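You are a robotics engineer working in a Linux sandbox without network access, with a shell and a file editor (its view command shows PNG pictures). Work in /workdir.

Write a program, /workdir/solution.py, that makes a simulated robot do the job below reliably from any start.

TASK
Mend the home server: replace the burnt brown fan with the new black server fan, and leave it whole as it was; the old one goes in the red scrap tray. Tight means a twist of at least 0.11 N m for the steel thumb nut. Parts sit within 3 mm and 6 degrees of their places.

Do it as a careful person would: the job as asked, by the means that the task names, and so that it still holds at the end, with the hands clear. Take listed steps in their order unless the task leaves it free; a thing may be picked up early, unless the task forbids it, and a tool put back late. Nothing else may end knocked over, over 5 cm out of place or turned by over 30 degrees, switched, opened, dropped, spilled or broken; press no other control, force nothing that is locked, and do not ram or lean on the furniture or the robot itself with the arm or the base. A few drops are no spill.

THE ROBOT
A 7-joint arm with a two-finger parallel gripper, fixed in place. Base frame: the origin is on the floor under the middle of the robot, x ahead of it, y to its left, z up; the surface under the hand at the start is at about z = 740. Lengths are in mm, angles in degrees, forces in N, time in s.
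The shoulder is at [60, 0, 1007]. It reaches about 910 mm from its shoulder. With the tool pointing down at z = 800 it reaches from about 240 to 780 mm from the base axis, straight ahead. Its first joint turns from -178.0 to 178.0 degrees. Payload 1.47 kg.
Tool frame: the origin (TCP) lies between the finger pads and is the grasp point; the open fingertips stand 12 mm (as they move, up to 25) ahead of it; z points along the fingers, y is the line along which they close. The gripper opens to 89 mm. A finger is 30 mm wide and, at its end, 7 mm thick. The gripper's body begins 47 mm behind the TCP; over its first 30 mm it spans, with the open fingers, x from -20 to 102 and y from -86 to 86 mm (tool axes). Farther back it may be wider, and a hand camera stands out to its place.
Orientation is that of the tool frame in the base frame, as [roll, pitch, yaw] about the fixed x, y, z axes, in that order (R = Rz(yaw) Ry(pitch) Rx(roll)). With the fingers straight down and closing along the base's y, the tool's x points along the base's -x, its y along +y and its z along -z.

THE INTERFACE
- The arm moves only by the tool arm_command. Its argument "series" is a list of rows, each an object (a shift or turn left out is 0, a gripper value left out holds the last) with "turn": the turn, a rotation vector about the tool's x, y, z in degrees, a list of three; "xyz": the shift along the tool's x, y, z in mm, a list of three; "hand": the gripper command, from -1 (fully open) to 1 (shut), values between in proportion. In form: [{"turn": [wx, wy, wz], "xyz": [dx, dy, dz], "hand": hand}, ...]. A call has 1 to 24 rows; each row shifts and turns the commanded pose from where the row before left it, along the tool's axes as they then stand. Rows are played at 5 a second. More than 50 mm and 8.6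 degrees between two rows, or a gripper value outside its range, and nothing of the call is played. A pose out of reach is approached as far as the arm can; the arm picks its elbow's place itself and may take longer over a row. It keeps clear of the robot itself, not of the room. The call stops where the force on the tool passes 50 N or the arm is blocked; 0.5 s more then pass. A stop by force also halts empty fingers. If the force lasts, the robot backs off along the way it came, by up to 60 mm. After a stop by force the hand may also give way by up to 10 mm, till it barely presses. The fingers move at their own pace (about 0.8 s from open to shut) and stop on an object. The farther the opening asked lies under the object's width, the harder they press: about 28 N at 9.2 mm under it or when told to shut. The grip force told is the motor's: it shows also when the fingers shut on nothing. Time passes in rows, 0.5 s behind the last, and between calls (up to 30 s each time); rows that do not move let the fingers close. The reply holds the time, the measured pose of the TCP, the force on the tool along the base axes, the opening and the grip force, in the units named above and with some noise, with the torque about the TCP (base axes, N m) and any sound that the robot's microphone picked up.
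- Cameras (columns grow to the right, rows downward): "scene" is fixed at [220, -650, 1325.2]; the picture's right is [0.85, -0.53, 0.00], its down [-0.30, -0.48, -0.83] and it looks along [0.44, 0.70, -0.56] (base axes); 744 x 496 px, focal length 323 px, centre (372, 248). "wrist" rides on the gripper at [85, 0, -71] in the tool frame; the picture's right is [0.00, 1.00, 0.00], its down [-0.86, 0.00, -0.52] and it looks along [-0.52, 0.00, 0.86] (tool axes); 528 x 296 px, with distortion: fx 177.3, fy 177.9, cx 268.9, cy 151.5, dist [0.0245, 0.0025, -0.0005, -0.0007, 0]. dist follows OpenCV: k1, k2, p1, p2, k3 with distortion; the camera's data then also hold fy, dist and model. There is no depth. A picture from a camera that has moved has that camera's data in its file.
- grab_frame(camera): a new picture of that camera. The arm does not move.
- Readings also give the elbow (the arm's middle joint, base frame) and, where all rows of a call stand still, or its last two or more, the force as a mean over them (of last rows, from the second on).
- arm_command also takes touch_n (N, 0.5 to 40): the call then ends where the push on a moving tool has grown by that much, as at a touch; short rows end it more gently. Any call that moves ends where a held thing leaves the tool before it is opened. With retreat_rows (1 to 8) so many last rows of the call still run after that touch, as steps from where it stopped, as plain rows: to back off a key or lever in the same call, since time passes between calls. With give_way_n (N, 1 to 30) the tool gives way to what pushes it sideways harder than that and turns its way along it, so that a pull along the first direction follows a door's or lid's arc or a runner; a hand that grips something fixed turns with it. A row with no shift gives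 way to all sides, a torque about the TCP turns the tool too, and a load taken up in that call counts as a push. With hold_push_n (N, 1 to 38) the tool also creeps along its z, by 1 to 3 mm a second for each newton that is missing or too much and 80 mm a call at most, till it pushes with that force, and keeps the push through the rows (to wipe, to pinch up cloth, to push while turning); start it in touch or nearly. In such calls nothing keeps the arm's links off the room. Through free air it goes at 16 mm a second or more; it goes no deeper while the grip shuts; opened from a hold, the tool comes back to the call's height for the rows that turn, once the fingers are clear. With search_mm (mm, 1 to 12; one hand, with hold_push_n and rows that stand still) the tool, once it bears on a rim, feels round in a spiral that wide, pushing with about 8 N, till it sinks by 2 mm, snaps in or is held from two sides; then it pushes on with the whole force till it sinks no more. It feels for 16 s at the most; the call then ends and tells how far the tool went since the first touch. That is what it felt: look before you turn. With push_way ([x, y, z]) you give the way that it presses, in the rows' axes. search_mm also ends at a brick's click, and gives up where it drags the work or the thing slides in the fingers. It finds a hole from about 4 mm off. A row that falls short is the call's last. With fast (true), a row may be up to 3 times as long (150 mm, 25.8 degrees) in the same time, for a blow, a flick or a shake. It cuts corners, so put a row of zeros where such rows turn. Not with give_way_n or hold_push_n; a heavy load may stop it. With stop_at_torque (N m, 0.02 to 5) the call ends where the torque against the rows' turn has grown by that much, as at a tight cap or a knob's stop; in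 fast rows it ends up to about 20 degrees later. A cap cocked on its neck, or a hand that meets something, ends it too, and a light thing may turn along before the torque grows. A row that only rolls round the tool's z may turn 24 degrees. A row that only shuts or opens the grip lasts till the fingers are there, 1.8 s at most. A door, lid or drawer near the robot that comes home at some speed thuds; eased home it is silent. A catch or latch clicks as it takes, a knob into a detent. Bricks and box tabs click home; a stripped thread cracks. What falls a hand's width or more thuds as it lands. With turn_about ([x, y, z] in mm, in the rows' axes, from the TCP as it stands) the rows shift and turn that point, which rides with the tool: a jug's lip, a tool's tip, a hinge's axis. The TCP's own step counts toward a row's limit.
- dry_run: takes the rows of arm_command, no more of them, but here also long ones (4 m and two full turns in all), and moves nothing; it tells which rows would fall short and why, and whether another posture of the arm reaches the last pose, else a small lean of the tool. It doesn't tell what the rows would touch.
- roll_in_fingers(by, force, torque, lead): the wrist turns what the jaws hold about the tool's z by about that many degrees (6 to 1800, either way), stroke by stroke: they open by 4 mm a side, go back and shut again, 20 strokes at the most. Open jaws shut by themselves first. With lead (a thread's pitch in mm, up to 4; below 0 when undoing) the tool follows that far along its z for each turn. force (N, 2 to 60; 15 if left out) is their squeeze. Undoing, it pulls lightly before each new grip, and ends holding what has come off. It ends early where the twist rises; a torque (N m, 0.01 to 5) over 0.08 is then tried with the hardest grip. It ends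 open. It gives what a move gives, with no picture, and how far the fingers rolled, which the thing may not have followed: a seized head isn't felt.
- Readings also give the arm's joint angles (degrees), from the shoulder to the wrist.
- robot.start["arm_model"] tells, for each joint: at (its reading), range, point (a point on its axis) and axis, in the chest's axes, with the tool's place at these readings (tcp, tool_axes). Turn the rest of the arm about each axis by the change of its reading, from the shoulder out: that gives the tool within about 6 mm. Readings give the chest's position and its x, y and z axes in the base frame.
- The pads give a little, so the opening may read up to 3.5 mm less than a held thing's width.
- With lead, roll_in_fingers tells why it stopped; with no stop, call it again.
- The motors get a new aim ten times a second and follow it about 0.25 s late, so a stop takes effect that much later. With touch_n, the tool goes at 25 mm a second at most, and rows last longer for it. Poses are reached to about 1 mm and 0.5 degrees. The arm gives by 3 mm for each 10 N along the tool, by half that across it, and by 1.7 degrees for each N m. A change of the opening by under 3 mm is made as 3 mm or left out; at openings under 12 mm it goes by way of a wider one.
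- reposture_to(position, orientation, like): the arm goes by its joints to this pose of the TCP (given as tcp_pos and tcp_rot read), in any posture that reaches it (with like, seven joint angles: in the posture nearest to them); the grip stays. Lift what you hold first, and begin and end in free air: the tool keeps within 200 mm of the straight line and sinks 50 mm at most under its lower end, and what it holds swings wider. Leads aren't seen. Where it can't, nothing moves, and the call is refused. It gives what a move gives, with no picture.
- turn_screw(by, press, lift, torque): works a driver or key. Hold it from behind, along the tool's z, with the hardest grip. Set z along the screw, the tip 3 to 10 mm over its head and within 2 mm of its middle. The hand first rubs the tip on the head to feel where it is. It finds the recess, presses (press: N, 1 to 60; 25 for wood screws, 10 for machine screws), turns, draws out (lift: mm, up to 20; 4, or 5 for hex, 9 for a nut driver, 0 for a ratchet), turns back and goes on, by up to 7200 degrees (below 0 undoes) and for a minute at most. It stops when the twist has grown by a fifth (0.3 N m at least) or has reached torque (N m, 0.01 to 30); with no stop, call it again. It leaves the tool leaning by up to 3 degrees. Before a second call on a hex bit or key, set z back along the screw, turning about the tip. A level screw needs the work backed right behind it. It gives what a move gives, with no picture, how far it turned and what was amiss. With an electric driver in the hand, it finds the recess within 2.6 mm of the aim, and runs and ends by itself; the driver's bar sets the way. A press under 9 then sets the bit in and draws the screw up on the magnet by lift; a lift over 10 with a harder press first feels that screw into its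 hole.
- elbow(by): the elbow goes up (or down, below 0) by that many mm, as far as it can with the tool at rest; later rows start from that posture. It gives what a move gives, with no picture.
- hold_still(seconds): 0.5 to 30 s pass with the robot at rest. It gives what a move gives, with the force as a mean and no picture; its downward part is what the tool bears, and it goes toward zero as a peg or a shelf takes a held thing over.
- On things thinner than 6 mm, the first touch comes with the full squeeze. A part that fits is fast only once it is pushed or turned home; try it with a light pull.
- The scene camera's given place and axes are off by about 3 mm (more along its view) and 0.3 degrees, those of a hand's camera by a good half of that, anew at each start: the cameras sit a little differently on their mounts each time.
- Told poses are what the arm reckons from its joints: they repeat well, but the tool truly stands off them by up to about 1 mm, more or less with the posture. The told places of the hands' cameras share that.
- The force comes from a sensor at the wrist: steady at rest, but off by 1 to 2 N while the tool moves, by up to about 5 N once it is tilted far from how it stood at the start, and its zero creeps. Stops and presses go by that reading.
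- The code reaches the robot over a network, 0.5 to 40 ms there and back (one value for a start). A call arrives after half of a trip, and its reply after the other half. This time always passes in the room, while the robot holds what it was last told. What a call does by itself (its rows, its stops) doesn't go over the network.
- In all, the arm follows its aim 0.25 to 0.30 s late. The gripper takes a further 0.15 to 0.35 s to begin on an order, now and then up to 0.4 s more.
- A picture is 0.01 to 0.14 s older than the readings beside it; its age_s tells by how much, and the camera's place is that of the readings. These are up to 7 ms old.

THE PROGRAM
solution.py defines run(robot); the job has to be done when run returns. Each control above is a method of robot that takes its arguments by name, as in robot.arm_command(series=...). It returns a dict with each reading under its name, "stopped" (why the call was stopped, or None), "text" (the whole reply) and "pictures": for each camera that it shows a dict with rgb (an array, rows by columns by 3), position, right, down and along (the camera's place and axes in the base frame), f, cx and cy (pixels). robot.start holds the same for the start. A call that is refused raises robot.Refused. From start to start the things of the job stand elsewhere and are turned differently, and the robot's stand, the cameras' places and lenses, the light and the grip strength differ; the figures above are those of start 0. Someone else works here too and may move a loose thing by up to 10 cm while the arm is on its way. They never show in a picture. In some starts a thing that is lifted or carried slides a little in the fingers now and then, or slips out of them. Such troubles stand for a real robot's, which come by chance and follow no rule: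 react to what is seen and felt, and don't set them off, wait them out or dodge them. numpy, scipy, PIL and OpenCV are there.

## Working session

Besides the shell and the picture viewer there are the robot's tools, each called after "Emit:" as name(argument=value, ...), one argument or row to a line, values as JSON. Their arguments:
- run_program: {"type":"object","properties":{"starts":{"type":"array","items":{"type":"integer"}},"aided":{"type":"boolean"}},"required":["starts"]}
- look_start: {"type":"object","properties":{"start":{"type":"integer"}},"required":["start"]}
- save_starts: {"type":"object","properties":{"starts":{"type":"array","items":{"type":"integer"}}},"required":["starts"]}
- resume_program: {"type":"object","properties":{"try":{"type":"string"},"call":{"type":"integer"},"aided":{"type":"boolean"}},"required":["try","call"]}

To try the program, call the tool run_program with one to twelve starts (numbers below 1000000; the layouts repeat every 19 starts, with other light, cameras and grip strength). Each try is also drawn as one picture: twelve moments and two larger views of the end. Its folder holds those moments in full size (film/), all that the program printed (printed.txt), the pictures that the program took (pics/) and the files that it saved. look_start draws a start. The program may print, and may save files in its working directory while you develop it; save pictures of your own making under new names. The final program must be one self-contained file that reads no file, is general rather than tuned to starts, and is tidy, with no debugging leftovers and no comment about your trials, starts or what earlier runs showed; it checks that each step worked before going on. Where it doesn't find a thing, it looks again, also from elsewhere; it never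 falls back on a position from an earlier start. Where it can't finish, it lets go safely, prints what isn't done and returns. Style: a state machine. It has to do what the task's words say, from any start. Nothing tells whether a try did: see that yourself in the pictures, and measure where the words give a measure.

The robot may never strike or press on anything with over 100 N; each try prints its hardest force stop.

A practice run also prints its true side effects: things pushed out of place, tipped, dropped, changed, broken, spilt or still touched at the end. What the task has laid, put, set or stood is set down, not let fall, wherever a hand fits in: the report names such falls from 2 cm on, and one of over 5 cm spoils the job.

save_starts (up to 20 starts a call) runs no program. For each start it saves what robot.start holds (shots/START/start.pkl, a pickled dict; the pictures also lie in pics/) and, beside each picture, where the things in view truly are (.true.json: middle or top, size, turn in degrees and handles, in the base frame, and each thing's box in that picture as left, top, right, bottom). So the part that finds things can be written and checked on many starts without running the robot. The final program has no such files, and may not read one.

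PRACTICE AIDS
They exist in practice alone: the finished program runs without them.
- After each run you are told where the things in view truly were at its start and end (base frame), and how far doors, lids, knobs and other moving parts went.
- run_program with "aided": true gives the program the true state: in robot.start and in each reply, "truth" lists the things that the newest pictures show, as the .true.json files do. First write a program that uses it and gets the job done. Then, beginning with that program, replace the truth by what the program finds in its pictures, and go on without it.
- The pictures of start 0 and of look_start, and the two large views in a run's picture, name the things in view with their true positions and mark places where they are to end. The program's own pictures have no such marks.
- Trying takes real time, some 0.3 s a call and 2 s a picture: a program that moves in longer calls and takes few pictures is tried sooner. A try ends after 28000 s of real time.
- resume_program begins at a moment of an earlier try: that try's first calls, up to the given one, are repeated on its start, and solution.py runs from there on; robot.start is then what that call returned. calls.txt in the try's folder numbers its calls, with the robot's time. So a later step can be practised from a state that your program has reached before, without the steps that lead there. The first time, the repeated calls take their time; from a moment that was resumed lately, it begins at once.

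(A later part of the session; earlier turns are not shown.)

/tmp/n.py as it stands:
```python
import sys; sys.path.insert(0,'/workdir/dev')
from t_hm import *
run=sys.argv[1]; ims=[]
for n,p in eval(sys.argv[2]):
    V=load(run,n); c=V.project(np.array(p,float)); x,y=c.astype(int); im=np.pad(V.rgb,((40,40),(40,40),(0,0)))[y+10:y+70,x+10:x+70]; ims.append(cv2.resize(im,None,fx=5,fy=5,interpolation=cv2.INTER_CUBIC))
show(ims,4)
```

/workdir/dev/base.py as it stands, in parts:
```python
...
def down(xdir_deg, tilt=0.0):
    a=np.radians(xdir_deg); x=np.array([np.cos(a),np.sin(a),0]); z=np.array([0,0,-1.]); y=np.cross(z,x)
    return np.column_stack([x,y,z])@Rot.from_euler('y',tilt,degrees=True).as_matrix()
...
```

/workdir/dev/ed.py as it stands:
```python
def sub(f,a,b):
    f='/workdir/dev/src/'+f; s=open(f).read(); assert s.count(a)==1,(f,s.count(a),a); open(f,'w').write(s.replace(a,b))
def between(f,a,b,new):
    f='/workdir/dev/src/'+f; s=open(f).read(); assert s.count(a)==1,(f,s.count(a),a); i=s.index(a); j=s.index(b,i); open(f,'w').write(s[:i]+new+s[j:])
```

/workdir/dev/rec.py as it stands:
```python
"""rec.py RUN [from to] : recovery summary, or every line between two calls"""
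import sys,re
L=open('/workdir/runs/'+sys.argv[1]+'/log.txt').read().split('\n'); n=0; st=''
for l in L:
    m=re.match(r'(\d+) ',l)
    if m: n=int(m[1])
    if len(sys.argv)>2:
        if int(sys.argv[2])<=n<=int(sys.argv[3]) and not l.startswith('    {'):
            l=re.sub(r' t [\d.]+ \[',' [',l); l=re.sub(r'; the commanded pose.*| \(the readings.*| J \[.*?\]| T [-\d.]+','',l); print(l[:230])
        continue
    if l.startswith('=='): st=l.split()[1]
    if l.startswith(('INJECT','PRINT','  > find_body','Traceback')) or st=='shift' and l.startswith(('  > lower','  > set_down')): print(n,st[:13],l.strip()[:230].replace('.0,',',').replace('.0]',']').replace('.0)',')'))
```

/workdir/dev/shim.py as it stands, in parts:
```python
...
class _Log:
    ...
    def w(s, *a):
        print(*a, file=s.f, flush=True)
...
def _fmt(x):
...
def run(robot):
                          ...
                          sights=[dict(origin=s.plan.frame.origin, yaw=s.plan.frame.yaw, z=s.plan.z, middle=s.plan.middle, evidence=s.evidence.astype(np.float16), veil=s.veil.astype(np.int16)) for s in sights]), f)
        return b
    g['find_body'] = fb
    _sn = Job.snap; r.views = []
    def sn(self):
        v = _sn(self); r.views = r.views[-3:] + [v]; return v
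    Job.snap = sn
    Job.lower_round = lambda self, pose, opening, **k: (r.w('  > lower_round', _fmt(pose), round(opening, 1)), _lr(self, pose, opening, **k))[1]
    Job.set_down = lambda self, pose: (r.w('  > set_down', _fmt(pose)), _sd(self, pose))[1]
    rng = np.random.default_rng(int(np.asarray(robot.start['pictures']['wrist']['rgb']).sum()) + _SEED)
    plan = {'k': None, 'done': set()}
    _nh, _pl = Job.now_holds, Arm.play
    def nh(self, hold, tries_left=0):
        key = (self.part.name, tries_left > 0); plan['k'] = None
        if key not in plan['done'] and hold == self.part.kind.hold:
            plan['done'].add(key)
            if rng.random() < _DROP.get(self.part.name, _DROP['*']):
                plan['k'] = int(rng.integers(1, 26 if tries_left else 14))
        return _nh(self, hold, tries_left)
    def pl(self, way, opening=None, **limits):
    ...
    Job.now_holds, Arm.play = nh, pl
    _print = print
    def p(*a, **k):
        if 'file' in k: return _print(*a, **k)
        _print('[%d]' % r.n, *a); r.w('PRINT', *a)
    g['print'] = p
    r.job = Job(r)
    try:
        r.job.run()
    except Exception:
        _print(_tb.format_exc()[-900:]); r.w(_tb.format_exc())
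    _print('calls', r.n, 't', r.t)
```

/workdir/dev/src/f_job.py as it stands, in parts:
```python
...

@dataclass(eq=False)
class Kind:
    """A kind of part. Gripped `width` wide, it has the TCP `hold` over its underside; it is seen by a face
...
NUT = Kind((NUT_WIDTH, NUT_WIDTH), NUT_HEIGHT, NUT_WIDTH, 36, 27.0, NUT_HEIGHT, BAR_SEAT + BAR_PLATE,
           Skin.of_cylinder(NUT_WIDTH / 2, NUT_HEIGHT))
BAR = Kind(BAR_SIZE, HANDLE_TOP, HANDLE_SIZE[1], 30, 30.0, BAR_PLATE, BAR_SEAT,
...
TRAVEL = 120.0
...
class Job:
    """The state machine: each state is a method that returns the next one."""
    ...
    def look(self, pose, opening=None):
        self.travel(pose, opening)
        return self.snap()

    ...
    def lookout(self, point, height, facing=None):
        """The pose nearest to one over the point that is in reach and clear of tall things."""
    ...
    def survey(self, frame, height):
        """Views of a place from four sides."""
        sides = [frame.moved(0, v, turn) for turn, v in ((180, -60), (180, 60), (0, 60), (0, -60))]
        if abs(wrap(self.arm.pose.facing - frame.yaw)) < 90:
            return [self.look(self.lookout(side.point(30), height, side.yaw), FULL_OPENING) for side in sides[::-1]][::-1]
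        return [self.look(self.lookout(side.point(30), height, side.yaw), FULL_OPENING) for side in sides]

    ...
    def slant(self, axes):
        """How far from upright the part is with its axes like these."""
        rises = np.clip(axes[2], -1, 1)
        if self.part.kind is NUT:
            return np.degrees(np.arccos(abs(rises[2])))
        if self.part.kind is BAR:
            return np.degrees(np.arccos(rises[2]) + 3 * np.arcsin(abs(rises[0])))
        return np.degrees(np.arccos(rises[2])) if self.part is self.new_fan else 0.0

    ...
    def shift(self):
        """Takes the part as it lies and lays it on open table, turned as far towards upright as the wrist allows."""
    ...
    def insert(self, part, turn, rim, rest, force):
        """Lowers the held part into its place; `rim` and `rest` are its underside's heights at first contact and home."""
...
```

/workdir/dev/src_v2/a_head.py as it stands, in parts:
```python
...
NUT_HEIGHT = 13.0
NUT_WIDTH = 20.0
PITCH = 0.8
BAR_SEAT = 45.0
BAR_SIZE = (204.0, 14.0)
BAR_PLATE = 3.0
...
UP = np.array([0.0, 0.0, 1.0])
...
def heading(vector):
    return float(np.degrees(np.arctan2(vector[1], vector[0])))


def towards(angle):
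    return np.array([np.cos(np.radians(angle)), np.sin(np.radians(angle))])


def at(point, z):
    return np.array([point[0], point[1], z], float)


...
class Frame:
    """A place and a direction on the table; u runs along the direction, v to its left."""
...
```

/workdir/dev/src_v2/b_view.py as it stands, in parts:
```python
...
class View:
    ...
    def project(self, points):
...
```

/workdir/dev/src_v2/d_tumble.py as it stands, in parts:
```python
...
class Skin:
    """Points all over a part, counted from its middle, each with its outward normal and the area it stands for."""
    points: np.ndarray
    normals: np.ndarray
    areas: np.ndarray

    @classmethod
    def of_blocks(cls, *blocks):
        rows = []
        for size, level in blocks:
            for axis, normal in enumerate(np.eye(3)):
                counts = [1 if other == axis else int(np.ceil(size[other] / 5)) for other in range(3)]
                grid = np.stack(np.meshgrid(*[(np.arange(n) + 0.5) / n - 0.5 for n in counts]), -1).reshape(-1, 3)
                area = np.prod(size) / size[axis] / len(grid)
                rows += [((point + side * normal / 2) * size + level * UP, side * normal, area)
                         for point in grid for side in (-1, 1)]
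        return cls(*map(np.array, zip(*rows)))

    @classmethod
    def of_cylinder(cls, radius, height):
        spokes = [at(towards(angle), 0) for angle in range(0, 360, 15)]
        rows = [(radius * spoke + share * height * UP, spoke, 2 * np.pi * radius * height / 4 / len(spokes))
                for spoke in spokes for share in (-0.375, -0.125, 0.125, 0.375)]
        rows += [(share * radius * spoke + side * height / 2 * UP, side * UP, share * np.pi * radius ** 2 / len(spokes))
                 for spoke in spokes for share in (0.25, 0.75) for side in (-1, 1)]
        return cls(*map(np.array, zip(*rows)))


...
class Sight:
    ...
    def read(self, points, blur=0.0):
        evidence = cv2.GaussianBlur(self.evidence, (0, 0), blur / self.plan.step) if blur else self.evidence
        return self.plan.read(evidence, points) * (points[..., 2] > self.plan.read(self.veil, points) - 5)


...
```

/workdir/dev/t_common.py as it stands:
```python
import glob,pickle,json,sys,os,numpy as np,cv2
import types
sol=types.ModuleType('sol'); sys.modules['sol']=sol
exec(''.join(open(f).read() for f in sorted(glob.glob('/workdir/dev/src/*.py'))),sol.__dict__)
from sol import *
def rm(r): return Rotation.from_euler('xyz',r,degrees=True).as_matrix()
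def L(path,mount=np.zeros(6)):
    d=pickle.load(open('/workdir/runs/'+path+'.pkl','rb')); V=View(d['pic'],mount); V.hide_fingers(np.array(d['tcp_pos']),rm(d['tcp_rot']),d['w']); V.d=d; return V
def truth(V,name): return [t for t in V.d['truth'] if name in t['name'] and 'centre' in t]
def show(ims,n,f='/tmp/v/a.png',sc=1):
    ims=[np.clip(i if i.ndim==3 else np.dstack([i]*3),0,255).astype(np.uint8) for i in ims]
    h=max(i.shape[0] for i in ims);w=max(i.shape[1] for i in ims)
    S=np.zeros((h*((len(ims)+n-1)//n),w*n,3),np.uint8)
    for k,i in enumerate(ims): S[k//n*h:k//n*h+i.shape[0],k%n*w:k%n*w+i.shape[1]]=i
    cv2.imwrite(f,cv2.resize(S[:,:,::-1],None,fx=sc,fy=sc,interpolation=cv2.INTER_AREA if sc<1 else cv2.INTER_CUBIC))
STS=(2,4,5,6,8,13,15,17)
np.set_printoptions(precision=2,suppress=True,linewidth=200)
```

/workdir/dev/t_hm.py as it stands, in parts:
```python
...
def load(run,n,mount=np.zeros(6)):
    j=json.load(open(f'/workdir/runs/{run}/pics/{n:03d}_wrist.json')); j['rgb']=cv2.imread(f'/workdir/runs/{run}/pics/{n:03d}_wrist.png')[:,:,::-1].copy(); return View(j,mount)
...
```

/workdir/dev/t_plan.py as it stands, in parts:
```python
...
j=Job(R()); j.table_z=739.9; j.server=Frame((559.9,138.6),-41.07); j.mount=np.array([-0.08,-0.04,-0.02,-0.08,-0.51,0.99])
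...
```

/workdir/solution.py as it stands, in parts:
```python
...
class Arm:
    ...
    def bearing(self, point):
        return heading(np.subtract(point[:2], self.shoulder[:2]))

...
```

```bash
cd /workdir/dev; python /tmp/n.py 011_start46 "[(353,(421,334,753)),(418,(516,327,800.5)),(435,(516,327,800.5)),(435,(623,182,805))]"; python rec.py 011_start46 335 356 | cut -c1-200
```

```text
335 arm_ 3  [400.9, 366.0, 812.1] [-179.8, 0.1, 147.2] F [1.0, -0.1, 0.1] w 44.5 0.1 e [-0.4, -0.2, 0.1] 
336 PIC 
  > find_nut = [401.39, 366.16]
  > spot = F(401.4,366.2,0.00)
  > grasp_for = P(401.4,366.2,767.0,f147.0,l0,t0)
  > lower_round P(401.4,366.2,767.0,f147.0,l0,t0) 36
337 arm_ 2  [401.0, 365.9, 789.1] [-179.8, 0.1, 147.2] F [0.9, 0.2, 0.0] w 36.4 0.0 e [-0.4, -0.2, 0.1] 
338 arm_ 6 {'touch_n': 6} [400.8, 366.0, 766.5] [-179.8, 0.1, 147.1] F [0.7, 0.0, 0.2] w 36.4 0.0 e [-0.6, -0.1, -0.5] 
339 arm_ 1  [400.8, 365.9, 766.5] [-179.8, 0.1, 147.2] F [0.6, -0.2, 0.0] w 18.7 28.1 e [-0.6, -0.2, -0.5] 
340 PIC steel thumb nut [402, 366, 747] y-12.0 t0
  > find_nut = [401.97, 365.56]
  > offset_in_hand = -1.17
341 arm_ 6  [400.8, 365.9, 848.3] [-179.8, 0.1, 147.2] F [0.8, 0.0, -0.2] w 0.0 20.5 e [-0.6, -0.3, -11.7] stopped in row 5: the held thing left the tool
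PRINT fetch: the left nut slipped
== recover left nut call 341 t 588.2
342 arm_ 2  [400.6, 365.6, 860.3] [-179.8, 0.0, 147.1] F [0.8, -0.1, -0.1] w 0.0 20.2 e [-0.2, -0.3, 0.3] 
== search_nearby left nut call 342 t 589.1
343 arm_ 4  [400.4, 365.9, 940.8] [-179.8, 0.1, 136.8] F [0.7, -0.3, -0.5] w 88.9 0.0 e [-0.4, -0.0, 0.8] 
344 PIC 
  > find_nut = None
  > spot = None
  > find_nut = [420.36, 334.22]
  > spot = F(420.4,334.2,0.00)
== fetch left nut call 344 t 590.5
  > grasp_for = P(420.4,334.2,767.0,f-57.1,l0,t0)
345 arm_ 20  [416.7, 339.5, 873.0] [179.9, 0.2, -24.9] F [1.1, 0.4, 0.1] w 43.7 0.1 e [-0.4, -0.0, -0.3] 
346 arm_ 5  [419.9, 333.9, 859.9] [179.9, 0.1, -57.2] F [1.0, 0.3, 0.2] w 43.7 0.1 e [-0.4, -0.3, -0.1] 
347 PIC 
  > find_nut = [421.35, 333.49]
  > spot = F(421.4,333.5,0.00)
  > grasp_for = P(421.4,333.5,767.0,f-57.3,l0,t0)
348 arm_ 3  [421.0, 333.3, 811.9] [179.9, 0.1, -57.1] F [0.9, 0.1, 0.1] w 43.7 0.1 e [-0.4, -0.2, -0.1] 
349 PIC 
  > find_nut = [421.42, 333.56]
  > spot = F(421.4,333.6,0.00)
  > grasp_for = P(421.4,333.6,767.0,f-57.3,l0,t0)
  > lower_round P(421.4,333.6,767.0,f-57.3,l0,t0) 36
350 arm_ 2  [420.7, 332.9, 789.1] [179.8, 0.1, -57.1] F [0.9, 0.0, 0.2] w 35.6 0.1 e [-0.8, -0.6, 0.1] 
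351 arm_ 6 {'touch_n': 6} [421.4, 333.5, 767.1] [179.9, 0.1, -57.1] F [0.8, 0.0, 0.2] w 35.6 0.1 e [-0.1, -0.0, 0.1] 
352 arm_ 1  [421.4, 333.5, 767.0] [179.9, 0.1, -57.1] F [0.8, 0.0, 0.1] w 20.0 28.2 e [-0.1, -0.0, 0.0] 
353 PIC steel thumb nut [421, 334, 747] y125.0 t180 ; steel thumb nut [671, 95, 746] y-18.0 t0
  > find_nut = [421.35, 333.66]
  > offset_in_hand = -0.16
354 arm_ 6  [421.2, 333.2, 861.0] [179.9, 0.1, -57.1] F [0.8, 0.2, -0.3] w 20.0 27.6 e [-0.3, -0.3, 1.0] 
== fit_nut left nut call 354 t 604.0
355 arm_ 24  [516.1, 326.9, 859.8] [180.0, 0.2, 126.5] F [0.7, 0.1, 0.0] w 19.2 27.5 e [0.2, -0.0, -0.2] 
356 PIC steel thumb nut [517, 327, 839] y-40.0 t180
  > like = (F(569.7,254.6,-53.60),0.65)
  > like = (F(569.5,254.7,-53.80),0.59)
  > like = (F(569.2,254.5,-53.76),0.65)
  > find_nut = None
  > offset_in_hand = NoneTraceback (most recent call last):
  File "/tmp/n.py", line 5, in <module>
    V=load(run,n); c=V.project(np.array(p,float)); x,y=c.astype(int); im=np.pad(V.rgb,((40,40),(40,40),(0,0)))[y+10:y+70,x+10:x+70]; ims.append(cv2.resize(im,None,fx=5,fy=5,interpolation=cv2.INTER_CUBIC))
  File "/workdir/dev/t_hm.py", line 4, in load
    j=json.load(open(f'/workdir/runs/{run}/pics/{n:03d}_wrist.json')); j['rgb']=cv2.imread(f'/workdir/runs/{run}/pics/{n:03d}_wrist.png')[:,:,::-1].copy(); return View(j,mount)
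                ~~~~^^^^^^^^^^^^^^^^^^^^^^^^^^^^^^^^^^^^^^^^^^^^^^^^
FileNotFoundError: [Errno 2] No such file or directory: '/workdir/runs/011_start46/pics/353_wrist.json'
```

View /tmp/v/a.png

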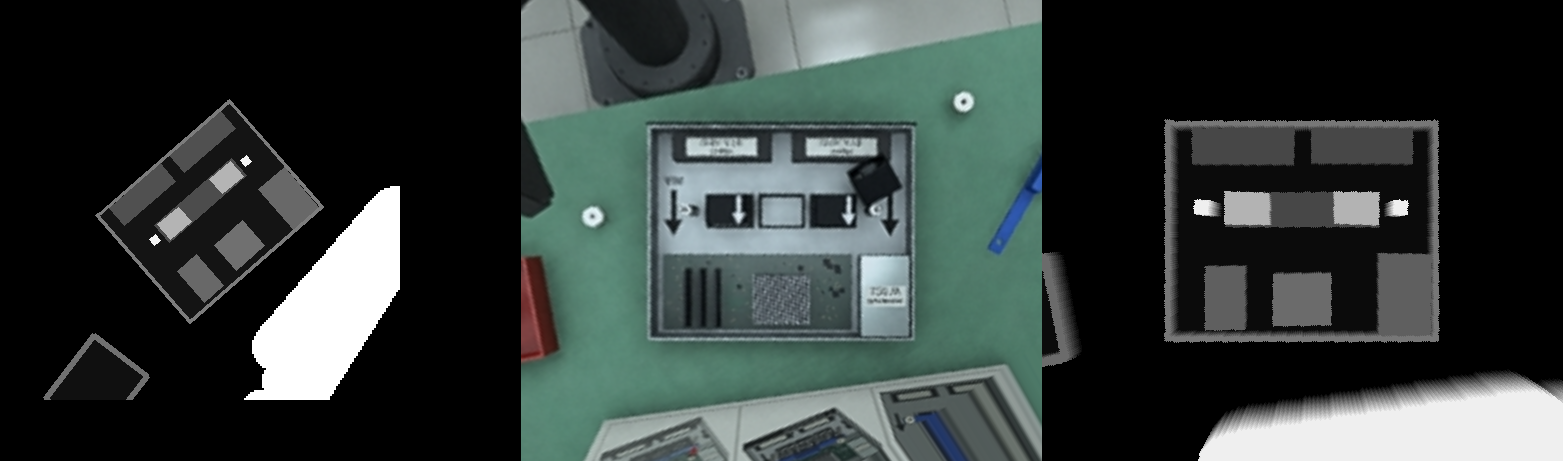

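```bash
cd /workdir; ls runs/011_start46/pics | grep png | tr '\n' ' '; echo; ls runs/011_start51/pics | grep png | tr '\n' ' '; ls runs/011_start46/film; cat runs/011_start46/printed.txt | tail -5
```

```text
000_scene.png 000_wrist.png 005_wrist.png 007_wrist.png 009_wrist.png 012_wrist.png 014_wrist.png 016_wrist.png 019_wrist.png 021_wrist.png 023_wrist.png 031_wrist.png 034_wrist.png 036_wrist.png 040_wrist.png 042_wrist.png 044_wrist.png 047_wrist.png 049_wrist.png 053_wrist.png 121_wrist.png 130_wrist.png 195_wrist.png 202_wrist.png 207_wrist.png 215_wrist.png 219_wrist.png 223_wrist.png 227_wrist.png 233_wrist.png 236_wrist.png 238_wrist.png 240_wrist.png 242_wrist.png 244_wrist.png 247_wrist.png 249_wrist.png 251_wrist.png 253_wrist.png 255_wrist.png 262_wrist.png 264_wrist.png 266_wrist.png 279_wrist.png 282_wrist.png 286_wrist.png 293_wrist.png 295_wrist.png 298_wrist.png 300_wrist.png 302_wrist.png 316_wrist.png 318_wrist.png 320_wrist.png 323_wrist.png 325_wrist.png 339_wrist.png 341_wrist.png 345_wrist.png 348_wrist.png 356_wrist.png 358_wrist.png 360_wrist.png 364_wrist.png 367_wrist.png 379_wrist.png 381_wrist.png 385_wrist.png 389_wrist.png 393_wrist.png 395_wrist.png 399_wrist.png 402_wrist.png 409_wrist.png 467_wrist.png 469_wrist.png 473_wrist.png 476_wrist.png 485_wrist.png 543_wrist.png 
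000_scene.png 000_wrist.png 005_wrist.png 007_wrist.png 009_wrist.png 012_wrist.png 014_wrist.png 016_wrist.png 019_wrist.png 021_wrist.png 023_wrist.png 031_wrist.png 033_wrist.png 035_wrist.png 039_wrist.png 041_wrist.png 043_wrist.png 046_wrist.png 048_wrist.png 052_wrist.png 121_wrist.png 129_wrist.png 203_wrist.png 210_wrist.png 215_wrist.png 219_wrist.png 227_wrist.png 231_wrist.png 241_wrist.png 243_wrist.png 245_wrist.png 249_wrist.png 253_wrist.png 258_wrist.png 261_wrist.png 263_wrist.png 265_wrist.png 268_wrist.png 270_wrist.png 272_wrist.png 274_wrist.png 276_wrist.png 278_wrist.png 280_wrist.png 284_wrist.png 293_wrist.png 295_wrist.png 297_wrist.png 299_wrist.png 301_wrist.png 318_wrist.png 321_wrist.png 323_wrist.png 327_wrist.png 332_wrist.png 339_wrist.png 343_wrist.png 345_wrist.png 353_wrist.png 356_wrist.png 358_wrist.png 360_wrist.png 362_wrist.png 364_wrist.png 369_wrist.png 376_wrist.png 379_wrist.png 383_wrist.png 387_wrist.png 399_wrist.png 401_wrist.png 405_wrist.png 409_wrist.png 417_wrist.png 476_wrist.png 478_wrist.png 482_wrist.png 492_wrist.png 495_wrist.png 497_wrist.png 501_wrist.png 506_wrist.png 515_wrist.png 574_wrist.png 00_0s.png
01_40s.png
02_69s.png
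03_110s.png
04_158s.png
05_197s.png
06_274s.png
07_342s.png
08_480s.png
09_663s.png
10_738s.png
11_855s.png
[222] shift: the fingers did not close on the new fan
[251] fetch: the new fan slipped
[341] fetch: the left nut slipped
[493] Done: the new fan is in, the bar is clamped, and the burnt fan is in the tray.
calls 493 t 854.7
```

```bash
cd /workdir/dev; cat >> t_hm.py <<'EOF'
def pic(run,call,mount=np.zeros(6)):
    calls=[int(l.split()[0]) for l in open(f'/workdir/runs/{run}/log.txt') if ' PIC' in l[:9]]
    fs=sorted(glob.glob(f'/workdir/runs/{run}/pics/*_wrist.png'))[1:]
    return load(run,int(os.path.basename(fs[calls.index(call)])[:3]),mount)
EOF
sed -i 's/V=load(run,n)/V=pic(run,n)/' /tmp/n.py; python /tmp/n.py 011_start46 "[(336,(401,366,753)),(340,(401,366,753)),(349,(421,334,753)),(353,(421,334,753)),(418,(516,327,800.5)),(435,(516,327,800.5)),(435,(623,182,805))]"
```

```text
Traceback (most recent call last):
  File "/tmp/n.py", line 5, in <module>
    V=pic(run,n); c=V.project(np.array(p,float)); x,y=c.astype(int); im=np.pad(V.rgb,((40,40),(40,40),(0,0)))[y+10:y+70,x+10:x+70]; ims.append(cv2.resize(im,None,fx=5,fy=5,interpolation=cv2.INTER_CUBIC))
                                                                                                                                               ~~~~~~~~~~^^^^^^^^^^^^^^^^^^^^^^^^^^^^^^^^^^^^^^^^^^^^^^^^^
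cv2.error: OpenCV(4.12.0) /io/opencv/modules/imgproc/src/resize.cpp:4208: error: (-215:Assertion failed) !ssize.empty() in function 'resize'
```

View /tmp/v/a.png

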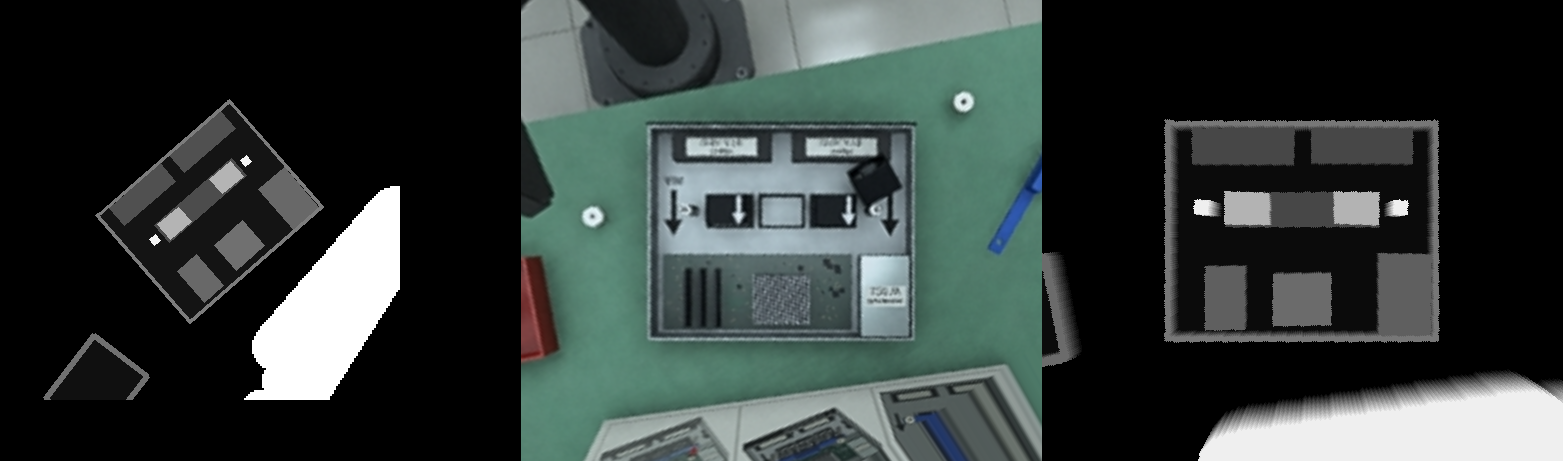

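```bash
cd /workdir/dev; grep -c "^[0-9]* PIC" ../runs/011_start46/log.txt; ls ../runs/011_start46/pics/*_wrist.png | wc -l; grep "^[0-9]* PIC" ../runs/011_start46/log.txt | awk '{printf $1" "}'; echo; grep -n grab ../runs/011_start46/calls.txt | awk '{printf $1" "}' | head -c 900; head -8 ../runs/011_start46/calls.txt
```

```text
78
79
3 5 7 9 11 13 15 17 19 25 27 29 32 34 36 38 40 43 99 106 163 170 174 182 185 189 193 198 201 203 205 207 209 211 213 215 217 219 225 227 229 241 243 247 254 256 258 260 262 275 277 279 281 283 296 298 302 305 312 314 316 320 323 334 336 340 344 347 349 353 356 363 418 420 424 427 435 491 
3:3 5:5 7:7 9:9 11:11 13:13 15:15 17:17 19:19 25:25 27:27 29:29 32:32 34:34 36:36 38:38 40:40 43:43 99:99 106:106 163:163 170:170 174:174 182:182 185:185 189:189 193:193 198:198 201:201 203:203 205:205 207:207 209:209 211:211 213:213 215:215 217:217 219:219 225:225 227:227 229:229 241:241 243:243 247:247 254:254 256:256 258:258 260:260 262:262 275:275 277:277 279:279 281:281 283:283 296:296 298:298 302:302 305:305 312:312 314:314 316:316 320:320 323:323 334:334 336:336 340:340 344:344 347:347 349:349 353:353 356:356 363:363 418:418 420:420 424:424 427:427 435:435 491:491 1 8.6 s arm_command
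2 13.8 s arm_command
3 13.8 s grab_frame
4 15.9 s arm_command
5 15.9 s grab_frame
6 18.4 s arm_command
7 18.4 s grab_frame
8 21.4 s arm_command
```

```bash
cd /workdir/dev; python /tmp/n.py 011_start46 "[(336,(401,366,753)),(340,(401,366,753)),(349,(421,334,753)),(353,(421,334,753)),(363,(516,327,805)),(435,(623,182,805))]" && echo ok
```

```text
ok
```

View /tmp/v/a.png

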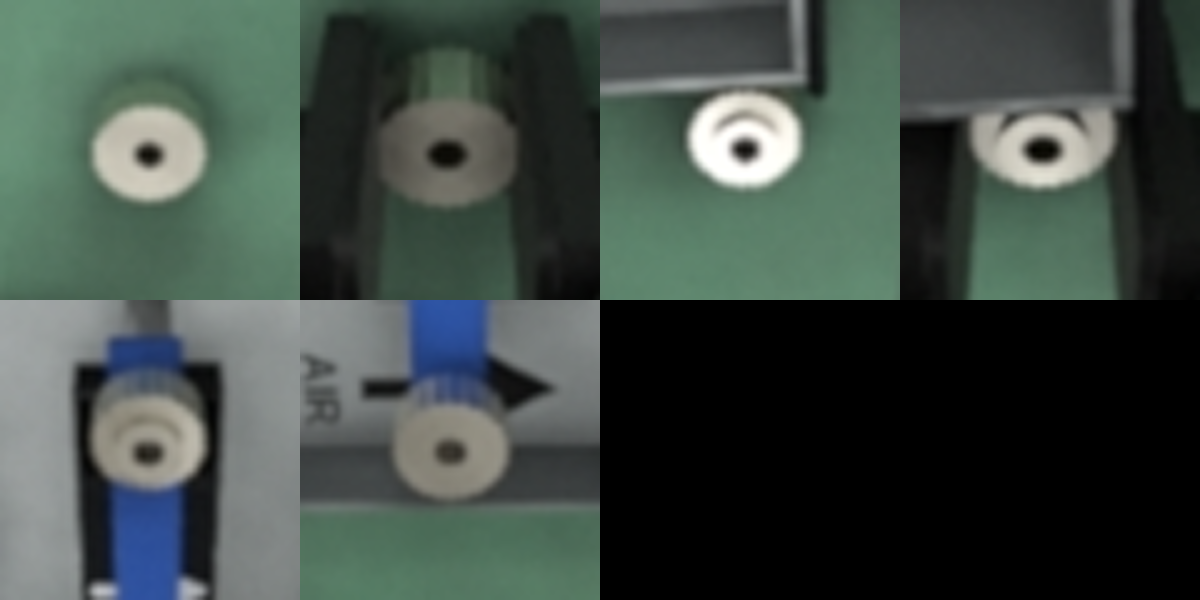

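```bash
cd /workdir/dev; grep "^[0-9]* PIC" ../runs/010_start23/log.txt | awk '{printf $1" "}' | tail -c 100; cat > /tmp/n.py <<'EOF'
import sys; sys.path.insert(0,'/workdir/dev')
from t_hm import *
ims=[]
for run,n,p in eval(sys.argv[1]):
    V=pic(run,n); c=V.project(np.array(p,float)); x,y=c.astype(int); k=24; im=np.pad(V.rgb,((400,400),(400,400),(0,0)))[y+400-k:y+400+k,x+400-k:x+400+k]; ims.append(cv2.resize(im,(300,300),interpolation=cv2.INTER_CUBIC))
show(ims,5)
EOF
python /tmp/n.py "[('010_start23',n,(654,229,749)) for n in (323,326,328,330)]+[('011_start42',n,(430,444,755)) for n in (361,363,366,368)]+[('011_start51',n,(671,-99,750)) for n in (444,453)]" && echo ok; grep "^[0-9]* PIC" ../runs/011_start42/log.txt | awk '$1>350 && $1<390 {printf $1" "}'
```

```text
183 190 192 194 196 198 202 205 213 216 218 222 225 237 239 243 246 253 312 314 318 323 326 328 330 351 360 362 364 366 368 381 384 386 Traceback (most recent call last):
  File "/tmp/n.py", line 5, in <module>
    V=pic(run,n); c=V.project(np.array(p,float)); x,y=c.astype(int); k=24; im=np.pad(V.rgb,((400,400),(400,400),(0,0)))[y+400-k:y+400+k,x+400-k:x+400+k]; ims.append(cv2.resize(im,(300,300),interpolation=cv2.INTER_CUBIC))
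  File "/workdir/dev/t_hm.py", line 25, in pic
    return load(run,int(os.path.basename(fs[calls.index(call)])[:3]),mount)
                                            ~~~~~~~~~~~^^^^^^
ValueError: 361 is not in list
```

```bash
cd /workdir/dev; python /tmp/n.py "[('010_start23',n,(654,229,749)) for n in (323,326,328,330)]+[('011_start42',n,(430,444,755)) for n in (362,364,366,368)]+[('011_start51',n,(671,-99,750)) for n in (444,453)]" && echo ok
```

```text
ok
```

View /tmp/v/a.png

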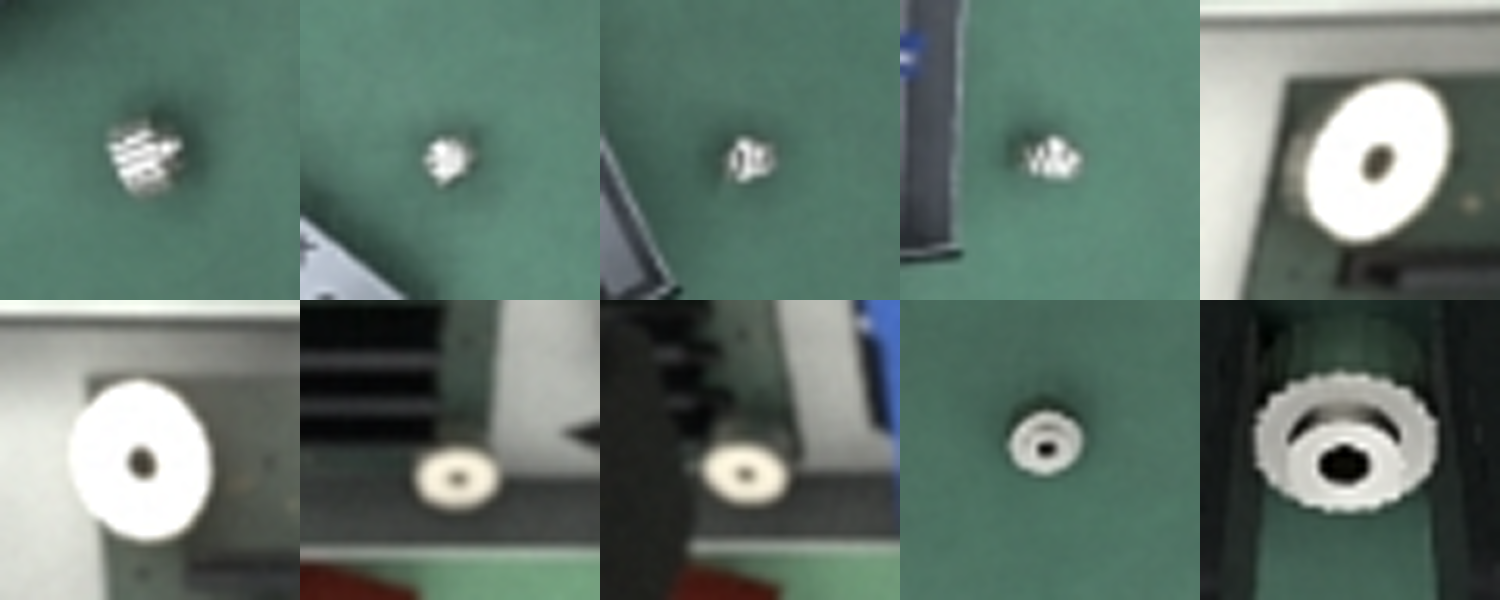

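```bash
cd /workdir/dev && cat > /tmp/e4.py <<'EOF'
import sys; sys.path.insert(0,'/workdir/dev')
from ed import *
sub('a_head.py','NUT_WIDTH = 20.0\n','NUT_WIDTH = 20.0\nNUT_PROFILE = ((0, 6.5), (10, 6.5), (10, -3.5), (6, -3.5), (6, -6.5), (0, -6.5))\nCOLLAR_HEIGHT = 3.0\n')
sub('d_tumble.py','''    areas: np.ndarray

''','''    areas: np.ndarray
    polished: bool = False

''')
between('d_tumble.py','''    @classmethod
    def of_cylinder''','''@dataclass
class Body''','''    @classmethod
    def of_turned_steel(cls, profile):
        """The profile is a chain of (radius, level) from the top down."""
        spokes = [np.array([at(towards(angle), 0), UP]) for angle in range(0, 360, 12)]
        rows = []
        for start, run in zip(profile, np.diff(profile, axis=0)):
            length = np.linalg.norm(run)
            count = int(np.ceil(length / 2))
            for point in start + np.outer(np.arange(count) + 0.5, run) / count:
                area = 2 * np.pi * point[0] * length / count / len(spokes)
                rows += [(point @ spoke, (-run[1], run[0]) @ spoke / length, area) for spoke in spokes]
        return cls(*map(np.array, zip(*rows)), polished=True)


''')
sub('f_job.py','Skin.of_cylinder(NUT_WIDTH / 2, NUT_HEIGHT))','Skin.of_turned_steel(NUT_PROFILE))')
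sub('f_job.py','''        if self.part.kind is NUT:
            return np.degrees(np.arccos(abs(rises[2])))
''','')
sub('f_job.py',"return np.degrees(np.arccos(rises[2])) if self.part is self.new_fan else 0.0","return 0.0 if self.part is self.old_fan else np.degrees(np.arccos(rises[2]))")
s=open('/workdir/dev/shim.py').read()
s=s.replace("Job.set_down = lambda self, pose: (r.w('  > set_down', _fmt(pose)), _sd(self, pose))[1]","Job.set_down = lambda self, pose, **k: (r.w('  > set_down', _fmt(pose)), _sd(self, pose, **k))[1]")
s=s.replace("def nh(self, hold, tries_left=0):","def nh(self, hold, tries_left=0, **k):").replace("return _nh(self, hold, tries_left)","return _nh(self, hold, tries_left, **k)")
s=s.replace("    try:\n        r.job.run()","    if '_experiment' in g: _experiment(r, rng)\n    try:\n        r.job.run()")
open('/workdir/dev/shim.py','w').write(s)
EOF
python /tmp/e4.py
cat > exp_nut.py <<'EOF'

_DROP = {'*': 0}
def _experiment(r, rng):
    _park = Job.park
    def truth(j, near):
        c = [np.array(t['centre']) for t in r.now if 'thumb nut' in t['name'] and 'centre' in t and t['centre'][2] < 785]
        t = [t for t in r.now if 'thumb nut' in t['name'] and 'centre' in t and t['centre'][2] < 785]
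        return t[-1]
    def pack(vs): return [(v.picture, v.clear) for v in vs]
    def park(j):
        _park(j); part = j.part; axes = np.eye(3); data = []
        _ps = Job.plan_shift; last = {}
        def ps(self):
            last['g'], last['goal'] = v = _ps(self); return v
        Job.plan_shift = ps
        point = part.frame.origin
        for k in range(9):
            part.place = 'lost'
            p = point + rng.uniform(-35, 35, 2)
            far = j.survey(Frame(p, j.arm.bearing(p) - 90), TRAVEL)
            t = truth(j, point); c = np.array(t['centre'], float)
            close = [j.look(j.lookout(c[:2], 72, j.arm.bearing(c) + tw), 60) for tw in (-100, 0, 100)]
            r.w('PRINT sample', k, t['centre'], t['yaw'], t['tilt'], 'pred', axes[:, 2].round(2))
            data.append(dict(far=pack(far), close=pack(close), truth=t, axes=axes, point=p))
            with open('nuts.pkl', 'wb') as f:
                _pk.dump(dict(data=data, table=pack(j.table.views), server=(j.server.origin, j.server.yaw), z=j.table_z, mount=j.mount, tray=(j.tray.origin, j.tray.yaw)), f)
            if t['tilt'] < 30: axes = np.eye(3)
            elif t['tilt'] > 150: axes = np.diag([1., -1, -1])
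            else: axes = Rotation.from_euler('ZY', (heading(axes[:, 2]), 90), degrees=True).as_matrix()
            want = -1 if k % 4 < 2 else 1
            Job.slant = lambda self, a: np.degrees(np.arccos(np.clip(want * a[2, 2], -1, 1)))
            part.body = Body(c, axes)
            j.shift()
            axes = last['goal'].axes @ last['g'].axes; point = last['goal'].point
        return None
    Job.park = park
EOF
cat src/*.py shim.py exp_nut.py > ../solution.py && python -m py_compile ../solution.py && python t_plan.py | grep nut
```

```text
left nut [668.   4. 750.] slant 90 P(665.9,3.9,31.8,f370,l-22,t0) w20/36 cost -49 skew 16 -> P(670.9,-20.4,27.4,f0,l58,t0) slant 10 3.0s
left nut [577.  82. 750.] slant 0 P(568.1,71.5,35.8,f50,l58,t0) w20/36 cost -25 skew -60 -> P(328.9,312.6,27.4,f9,l58,t0) slant 0 2.9s
left nut [577.  82. 754.] slant 90 P(575.3,77.1,44.2,f420,l-22,t0) w19/27 cost 24 skew 0 -> P(328.9,312.6,26.0,f9,l0,t0) slant 90 3.0s
left nut [619. 130. 750.] slant 0 P(621.6,135.1,33.0,f60,l0,t0) w20/36 cost -58 skew -54 -> P(328.9,312.6,25.9,f13,l0,t0) slant 0 2.9s
left nut [647.  63. 750.] slant 0 P(643.5,65.6,33.0,f320,l0,t0) w20/36 cost -59 skew 54 -> P(328.9,312.6,25.9,f6,l0,t0) slant 0 3.0s
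left nut [585. 236. 752.] slant 0 P(579.7,240.6,40.4,f320,l45,t0) w20/36 cost -23 skew 63 -> P(328.9,312.6,29.5,f24,l45,t0) slant 0 2.9s
```

Emit:
run_program(
  starts=[2,5,9],
  aided=true,
)

```text
start 2: the program ran to its end; ended at 399 s after 244 calls; force stops 0; side effects: none; picture: runs/012_start2/film.png
truly, at the start (base frame, mm): open home server middle [544.0, 277.0, 770.0], turned -43.0 degrees; black server fan middle [492.0, 298.0, 765.0], turned -43.0 degrees; black server fan middle [726.0, 199.0, 760.0], turned 180.0 degrees; black server fan middle [568.0, 227.0, 765.0], turned -43.0 degrees; blue fan bar middle [530.0, 263.0, 793.0], turned -43.0 degrees; steel thumb nut middle [465.0, 324.0, 794.0], turned -43.0 degrees; steel thumb nut middle [595.0, 201.0, 794.0], turned -43.0 degrees; burnt brown fan middle [530.0, 263.0, 765.0], turned -43.0 degrees; red scrap tray top [315.0, 533.0, 744.0], turned -47.0 degrees
truly, at the end (base frame, mm): open home server middle [544.0, 277.0, 770.0], turned -43.0 degrees; black server fan middle [726.0, 199.0, 760.0], turned 180.0 degrees; black server fan middle [568.0, 227.0, 765.0], turned -43.0 degrees; blue fan bar middle [530.0, 262.0, 794.0], turned -43.0 degrees; steel thumb nut middle [323.0, 350.0, 749.0], turned -13.0 degrees; steel thumb nut middle [595.0, 201.0, 794.0], turned -43.0 degrees; burnt brown fan middle [530.0, 262.0, 765.0], turned -43.0 degrees; red scrap tray top [315.0, 533.0, 744.0], turned -47.0 degrees; red scrap tray middle [315.0, 533.0, 754.0], turned -47.0 degrees; server leaflet middle [596.0, 524.0, 883.0], turned -46.0 degrees
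[193] park: a pose is out of reach
[197] search_nearby: a pose is out of reach
[201] search_nearby: a pose is out of reach
[206] search_nearby: a pose is out of reach
[210] search_nearby: a pose is out of reach
[214] search_nearby: a pose is out of reach
[218] search_nearby: a pose is out of reach
[222] search_nearby: a pose is out of reach
[226] search_nearby: a pose is out of reach
[230] search_nearby: a pose is out of reach
[234] search_nearby: a pose is out of reach
[238] search_nearby: a pose is out of reach
[242] search_nearby: a pose is out of reach
[242] Not done: the left nut is not in the server; the burnt fan is not in the tray; the new fan is not in the server
calls 244 t 399.0

start 5: the program ran to its end; ended at 279 s after 190 calls; force stops 0; side effects: none; picture: runs/012_start5/film.png
truly, at the start (base frame, mm): open home server middle [371.0, 491.0, 770.0], turned -56.0 degrees; black server fan middle [325.0, 523.0, 765.0], turned -56.0 degrees; black server fan middle [692.0, 397.0, 760.0], turned 25.0 degrees; black server fan middle [383.0, 437.0, 765.0], turned -56.0 degrees; blue fan bar middle [354.0, 480.0, 793.0], turned -56.0 degrees; steel thumb nut middle [304.0, 555.0, 794.0], turned -56.0 degrees; steel thumb nut middle [404.0, 405.0, 794.0], turned -56.0 degrees; burnt brown fan middle [354.0, 480.0, 765.0], turned -56.0 degrees; red scrap tray top [145.0, 670.0, 744.0], turned -36.0 degrees; red scrap tray middle [145.0, 670.0, 754.0], turned -36.0 degrees
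truly, at the end (base frame, mm): open home server middle [371.0, 491.0, 770.0], turned -56.0 degrees; black server fan middle [325.0, 523.0, 765.0], turned -56.0 degrees; black server fan middle [692.0, 397.0, 760.0], turned 25.0 degrees; black server fan middle [383.0, 437.0, 765.0], turned -56.0 degrees; blue fan bar middle [354.0, 479.0, 794.0], turned -56.0 degrees; steel thumb nut middle [146.0, 549.0, 749.0], turned -16.0 degrees; steel thumb nut middle [404.0, 405.0, 794.0], turned -56.0 degrees; burnt brown fan middle [354.0, 480.0, 765.0], turned -56.0 degrees; red scrap tray top [145.0, 670.0, 744.0], turned -36.0 degrees; red scrap tray middle [145.0, 670.0, 754.0], turned -36.0 degrees; server leaflet middle [520.0, 690.0, 883.0], turned -37.0 degrees
[136] park: a pose is out of reach
[142] search_nearby: a pose is out of reach
[147] search_nearby: a pose is out of reach
[151] search_nearby: a pose is out of reach
[155] search_nearby: a pose is out of reach
[159] search_nearby: a pose is out of reach
[163] search_nearby: a pose is out of reach
[167] search_nearby: a pose is out of reach
[171] search_nearby: a pose is out of reach
[175] search_nearby: a pose is out of reach
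[179] search_nearby: a pose is out of reach
[183] search_nearby: a pose is out of reach
[187] search_nearby: a pose is out of reach
[187] Not done: the left nut is not in the server; the burnt fan is not in the tray; the new fan is not in the server
calls 190 t 279.4

start 9: the program ran to its end; ended at 284 s after 189 calls; force stops 0; side effects: none; picture: runs/012_start9/film.png
truly, at the start (base frame, mm): open home server middle [498.0, 390.0, 770.0], turned -41.0 degrees; black server fan middle [445.0, 408.0, 765.0], turned -41.0 degrees; black server fan middle [623.0, 179.0, 760.0], turned 41.0 degrees; black server fan middle [524.0, 340.0, 765.0], turned -41.0 degrees; blue fan bar middle [484.0, 374.0, 793.0], turned -41.0 degrees; steel thumb nut middle [416.0, 433.0, 794.0], turned -41.0 degrees; steel thumb nut middle [552.0, 315.0, 794.0], turned -41.0 degrees; burnt brown fan middle [484.0, 374.0, 765.0], turned -41.0 degrees; red scrap tray top [307.0, 601.0, 744.0], turned -47.0 degrees; server leaflet middle [648.0, 564.0, 883.0], turned -48.0 degrees
truly, at the end (base frame, mm): open home server middle [497.0, 390.0, 770.0], turned -41.0 degrees; black server fan middle [445.0, 408.0, 765.0], turned -41.0 degrees; black server fan middle [623.0, 179.0, 760.0], turned 41.0 degrees; black server fan middle [523.0, 340.0, 765.0], turned -41.0 degrees; blue fan bar middle [484.0, 374.0, 794.0], turned -41.0 degrees; steel thumb nut middle [283.0, 468.0, 746.0], turned -87.0 degrees; steel thumb nut middle [552.0, 315.0, 794.0], turned -41.0 degrees; burnt brown fan middle [484.0, 374.0, 765.0], turned -41.0 degrees; red scrap tray top [307.0, 601.0, 744.0], turned -47.0 degrees; red scrap tray middle [307.0, 601.0, 754.0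], turned -47.0 degrees; server leaflet middle [648.0, 564.0, 883.0], turned -48.0 degrees
[136] park: a pose is out of reach
[141] search_nearby: a pose is out of reach
[145] search_nearby: a pose is out of reach
[149] search_nearby: a pose is out of reach
[153] search_nearby: a pose is out of reach
[158] search_nearby: a pose is out of reach
[163] search_nearby: a pose is out of reach
[167] search_nearby: a pose is out of reach
[171] search_nearby: a pose is out of reach
[175] search_nearby: a pose is out of reach
[179] search_nearby: a pose is out of reach
[183] search_nearby: a pose is out of reach
[187] search_nearby: a pose is out of reach
[187] Not done: the left nut is not in the server; the burnt fan is not in the tray; the new fan is not in the server
calls 189 t 284.5
```

```bash
cd /workdir; grep -A0 "^1[23][0-9] [a-z]\|^14[0-2] [a-z]\|PRINT s\|> lower\|> set_d" runs/012_start5/log.txt | sed -n 1,60p | cut -c1-330 | tail -28; grep "PRINT sample" runs/012*/log.txt
```

```text
139 elbo 0 {'by': 100} t 234.3 [146.8, 555.0, 859.1] [179.5, -0.3, 102.3] F [-0.3, -0.3, 0.1] T 0.0 w 88.8 0.0 J [85.7, -175.4] e [0.1, 0.0, 0.0] out of reach, approached as far as the arm can: row 1
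--
140 arm_ 2  t 235.3 [146.8, 554.8, 861.4] [179.5, -0.3, 102.3] F [-0.3, -0.2, 0.1] T 0.0 w 88.8 0.0 J [85.7, -175.5] e [0.1, -0.2, 0.9] 
141 arm_ 10  t 236.1 [145.8, 553.1, 862.5] [179.5, -0.3, 103.8] F [0.2, -0.2, 0.2] T -0.01 w 88.8 0.2 J [85.9, -175.9] e [4.6, 25.4, -78.0] out of reach, approached as far as the arm can: row 1 (row 1: joint 6, 7 at its end (1 is at the shoulder); short by 8.0 mm and 6.0 degrees)
142 arm_ 10  t 236.8 [145.4, 551.9, 863.3] [179.1, -0.6, 104.8] F [-0.2, -0.7, 0.2] T 0.0 w 88.8 0.0 J [86.1, -175.3] e [4.2, 24.3, -77.2] out of reach, approached as far as the arm can: row 1 (row 1: joint 6, 7 at its end (1 is at the shoulder); short by 7.0 mm and 6.0 degrees)
PRINT search_nearby: a pose is out of reach
--
PRINT search_nearby: a pose is out of reach
--
PRINT search_nearby: a pose is out of reach
--
PRINT search_nearby: a pose is out of reach
--
PRINT search_nearby: a pose is out of reach
--
PRINT search_nearby: a pose is out of reach
--
PRINT search_nearby: a pose is out of reach
--
PRINT search_nearby: a pose is out of reach
--
PRINT search_nearby: a pose is out of reach
--
PRINT search_nearby: a pose is out of reach
--
PRINT search_nearby: a pose is out of reach
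--
PRINT search_nearby: a pose is out of reach
runs/012_start2/log.txt:PRINT sample 0 [389.0, 392.0, 746.0] -1.0 0 pred [0. 0. 1.]
runs/012_start2/log.txt:PRINT sample 1 [332.0, 369.0, 749.0] -40.0 90 pred [0.63 0.75 0.17]
runs/012_start2/log.txt:PRINT sample 2 [321.0, 345.0, 746.0] -104.0 180 pred [ 0.1   0.14 -0.98]
runs/012_start5/log.txt:PRINT sample 0 [196.0, 465.0, 746.0] -15.0 0 pred [0. 0. 1.]
runs/012_start9/log.txt:PRINT sample 0 [316.0, 467.0, 746.0] 1.0 0 pred [0. 0. 1.]
```

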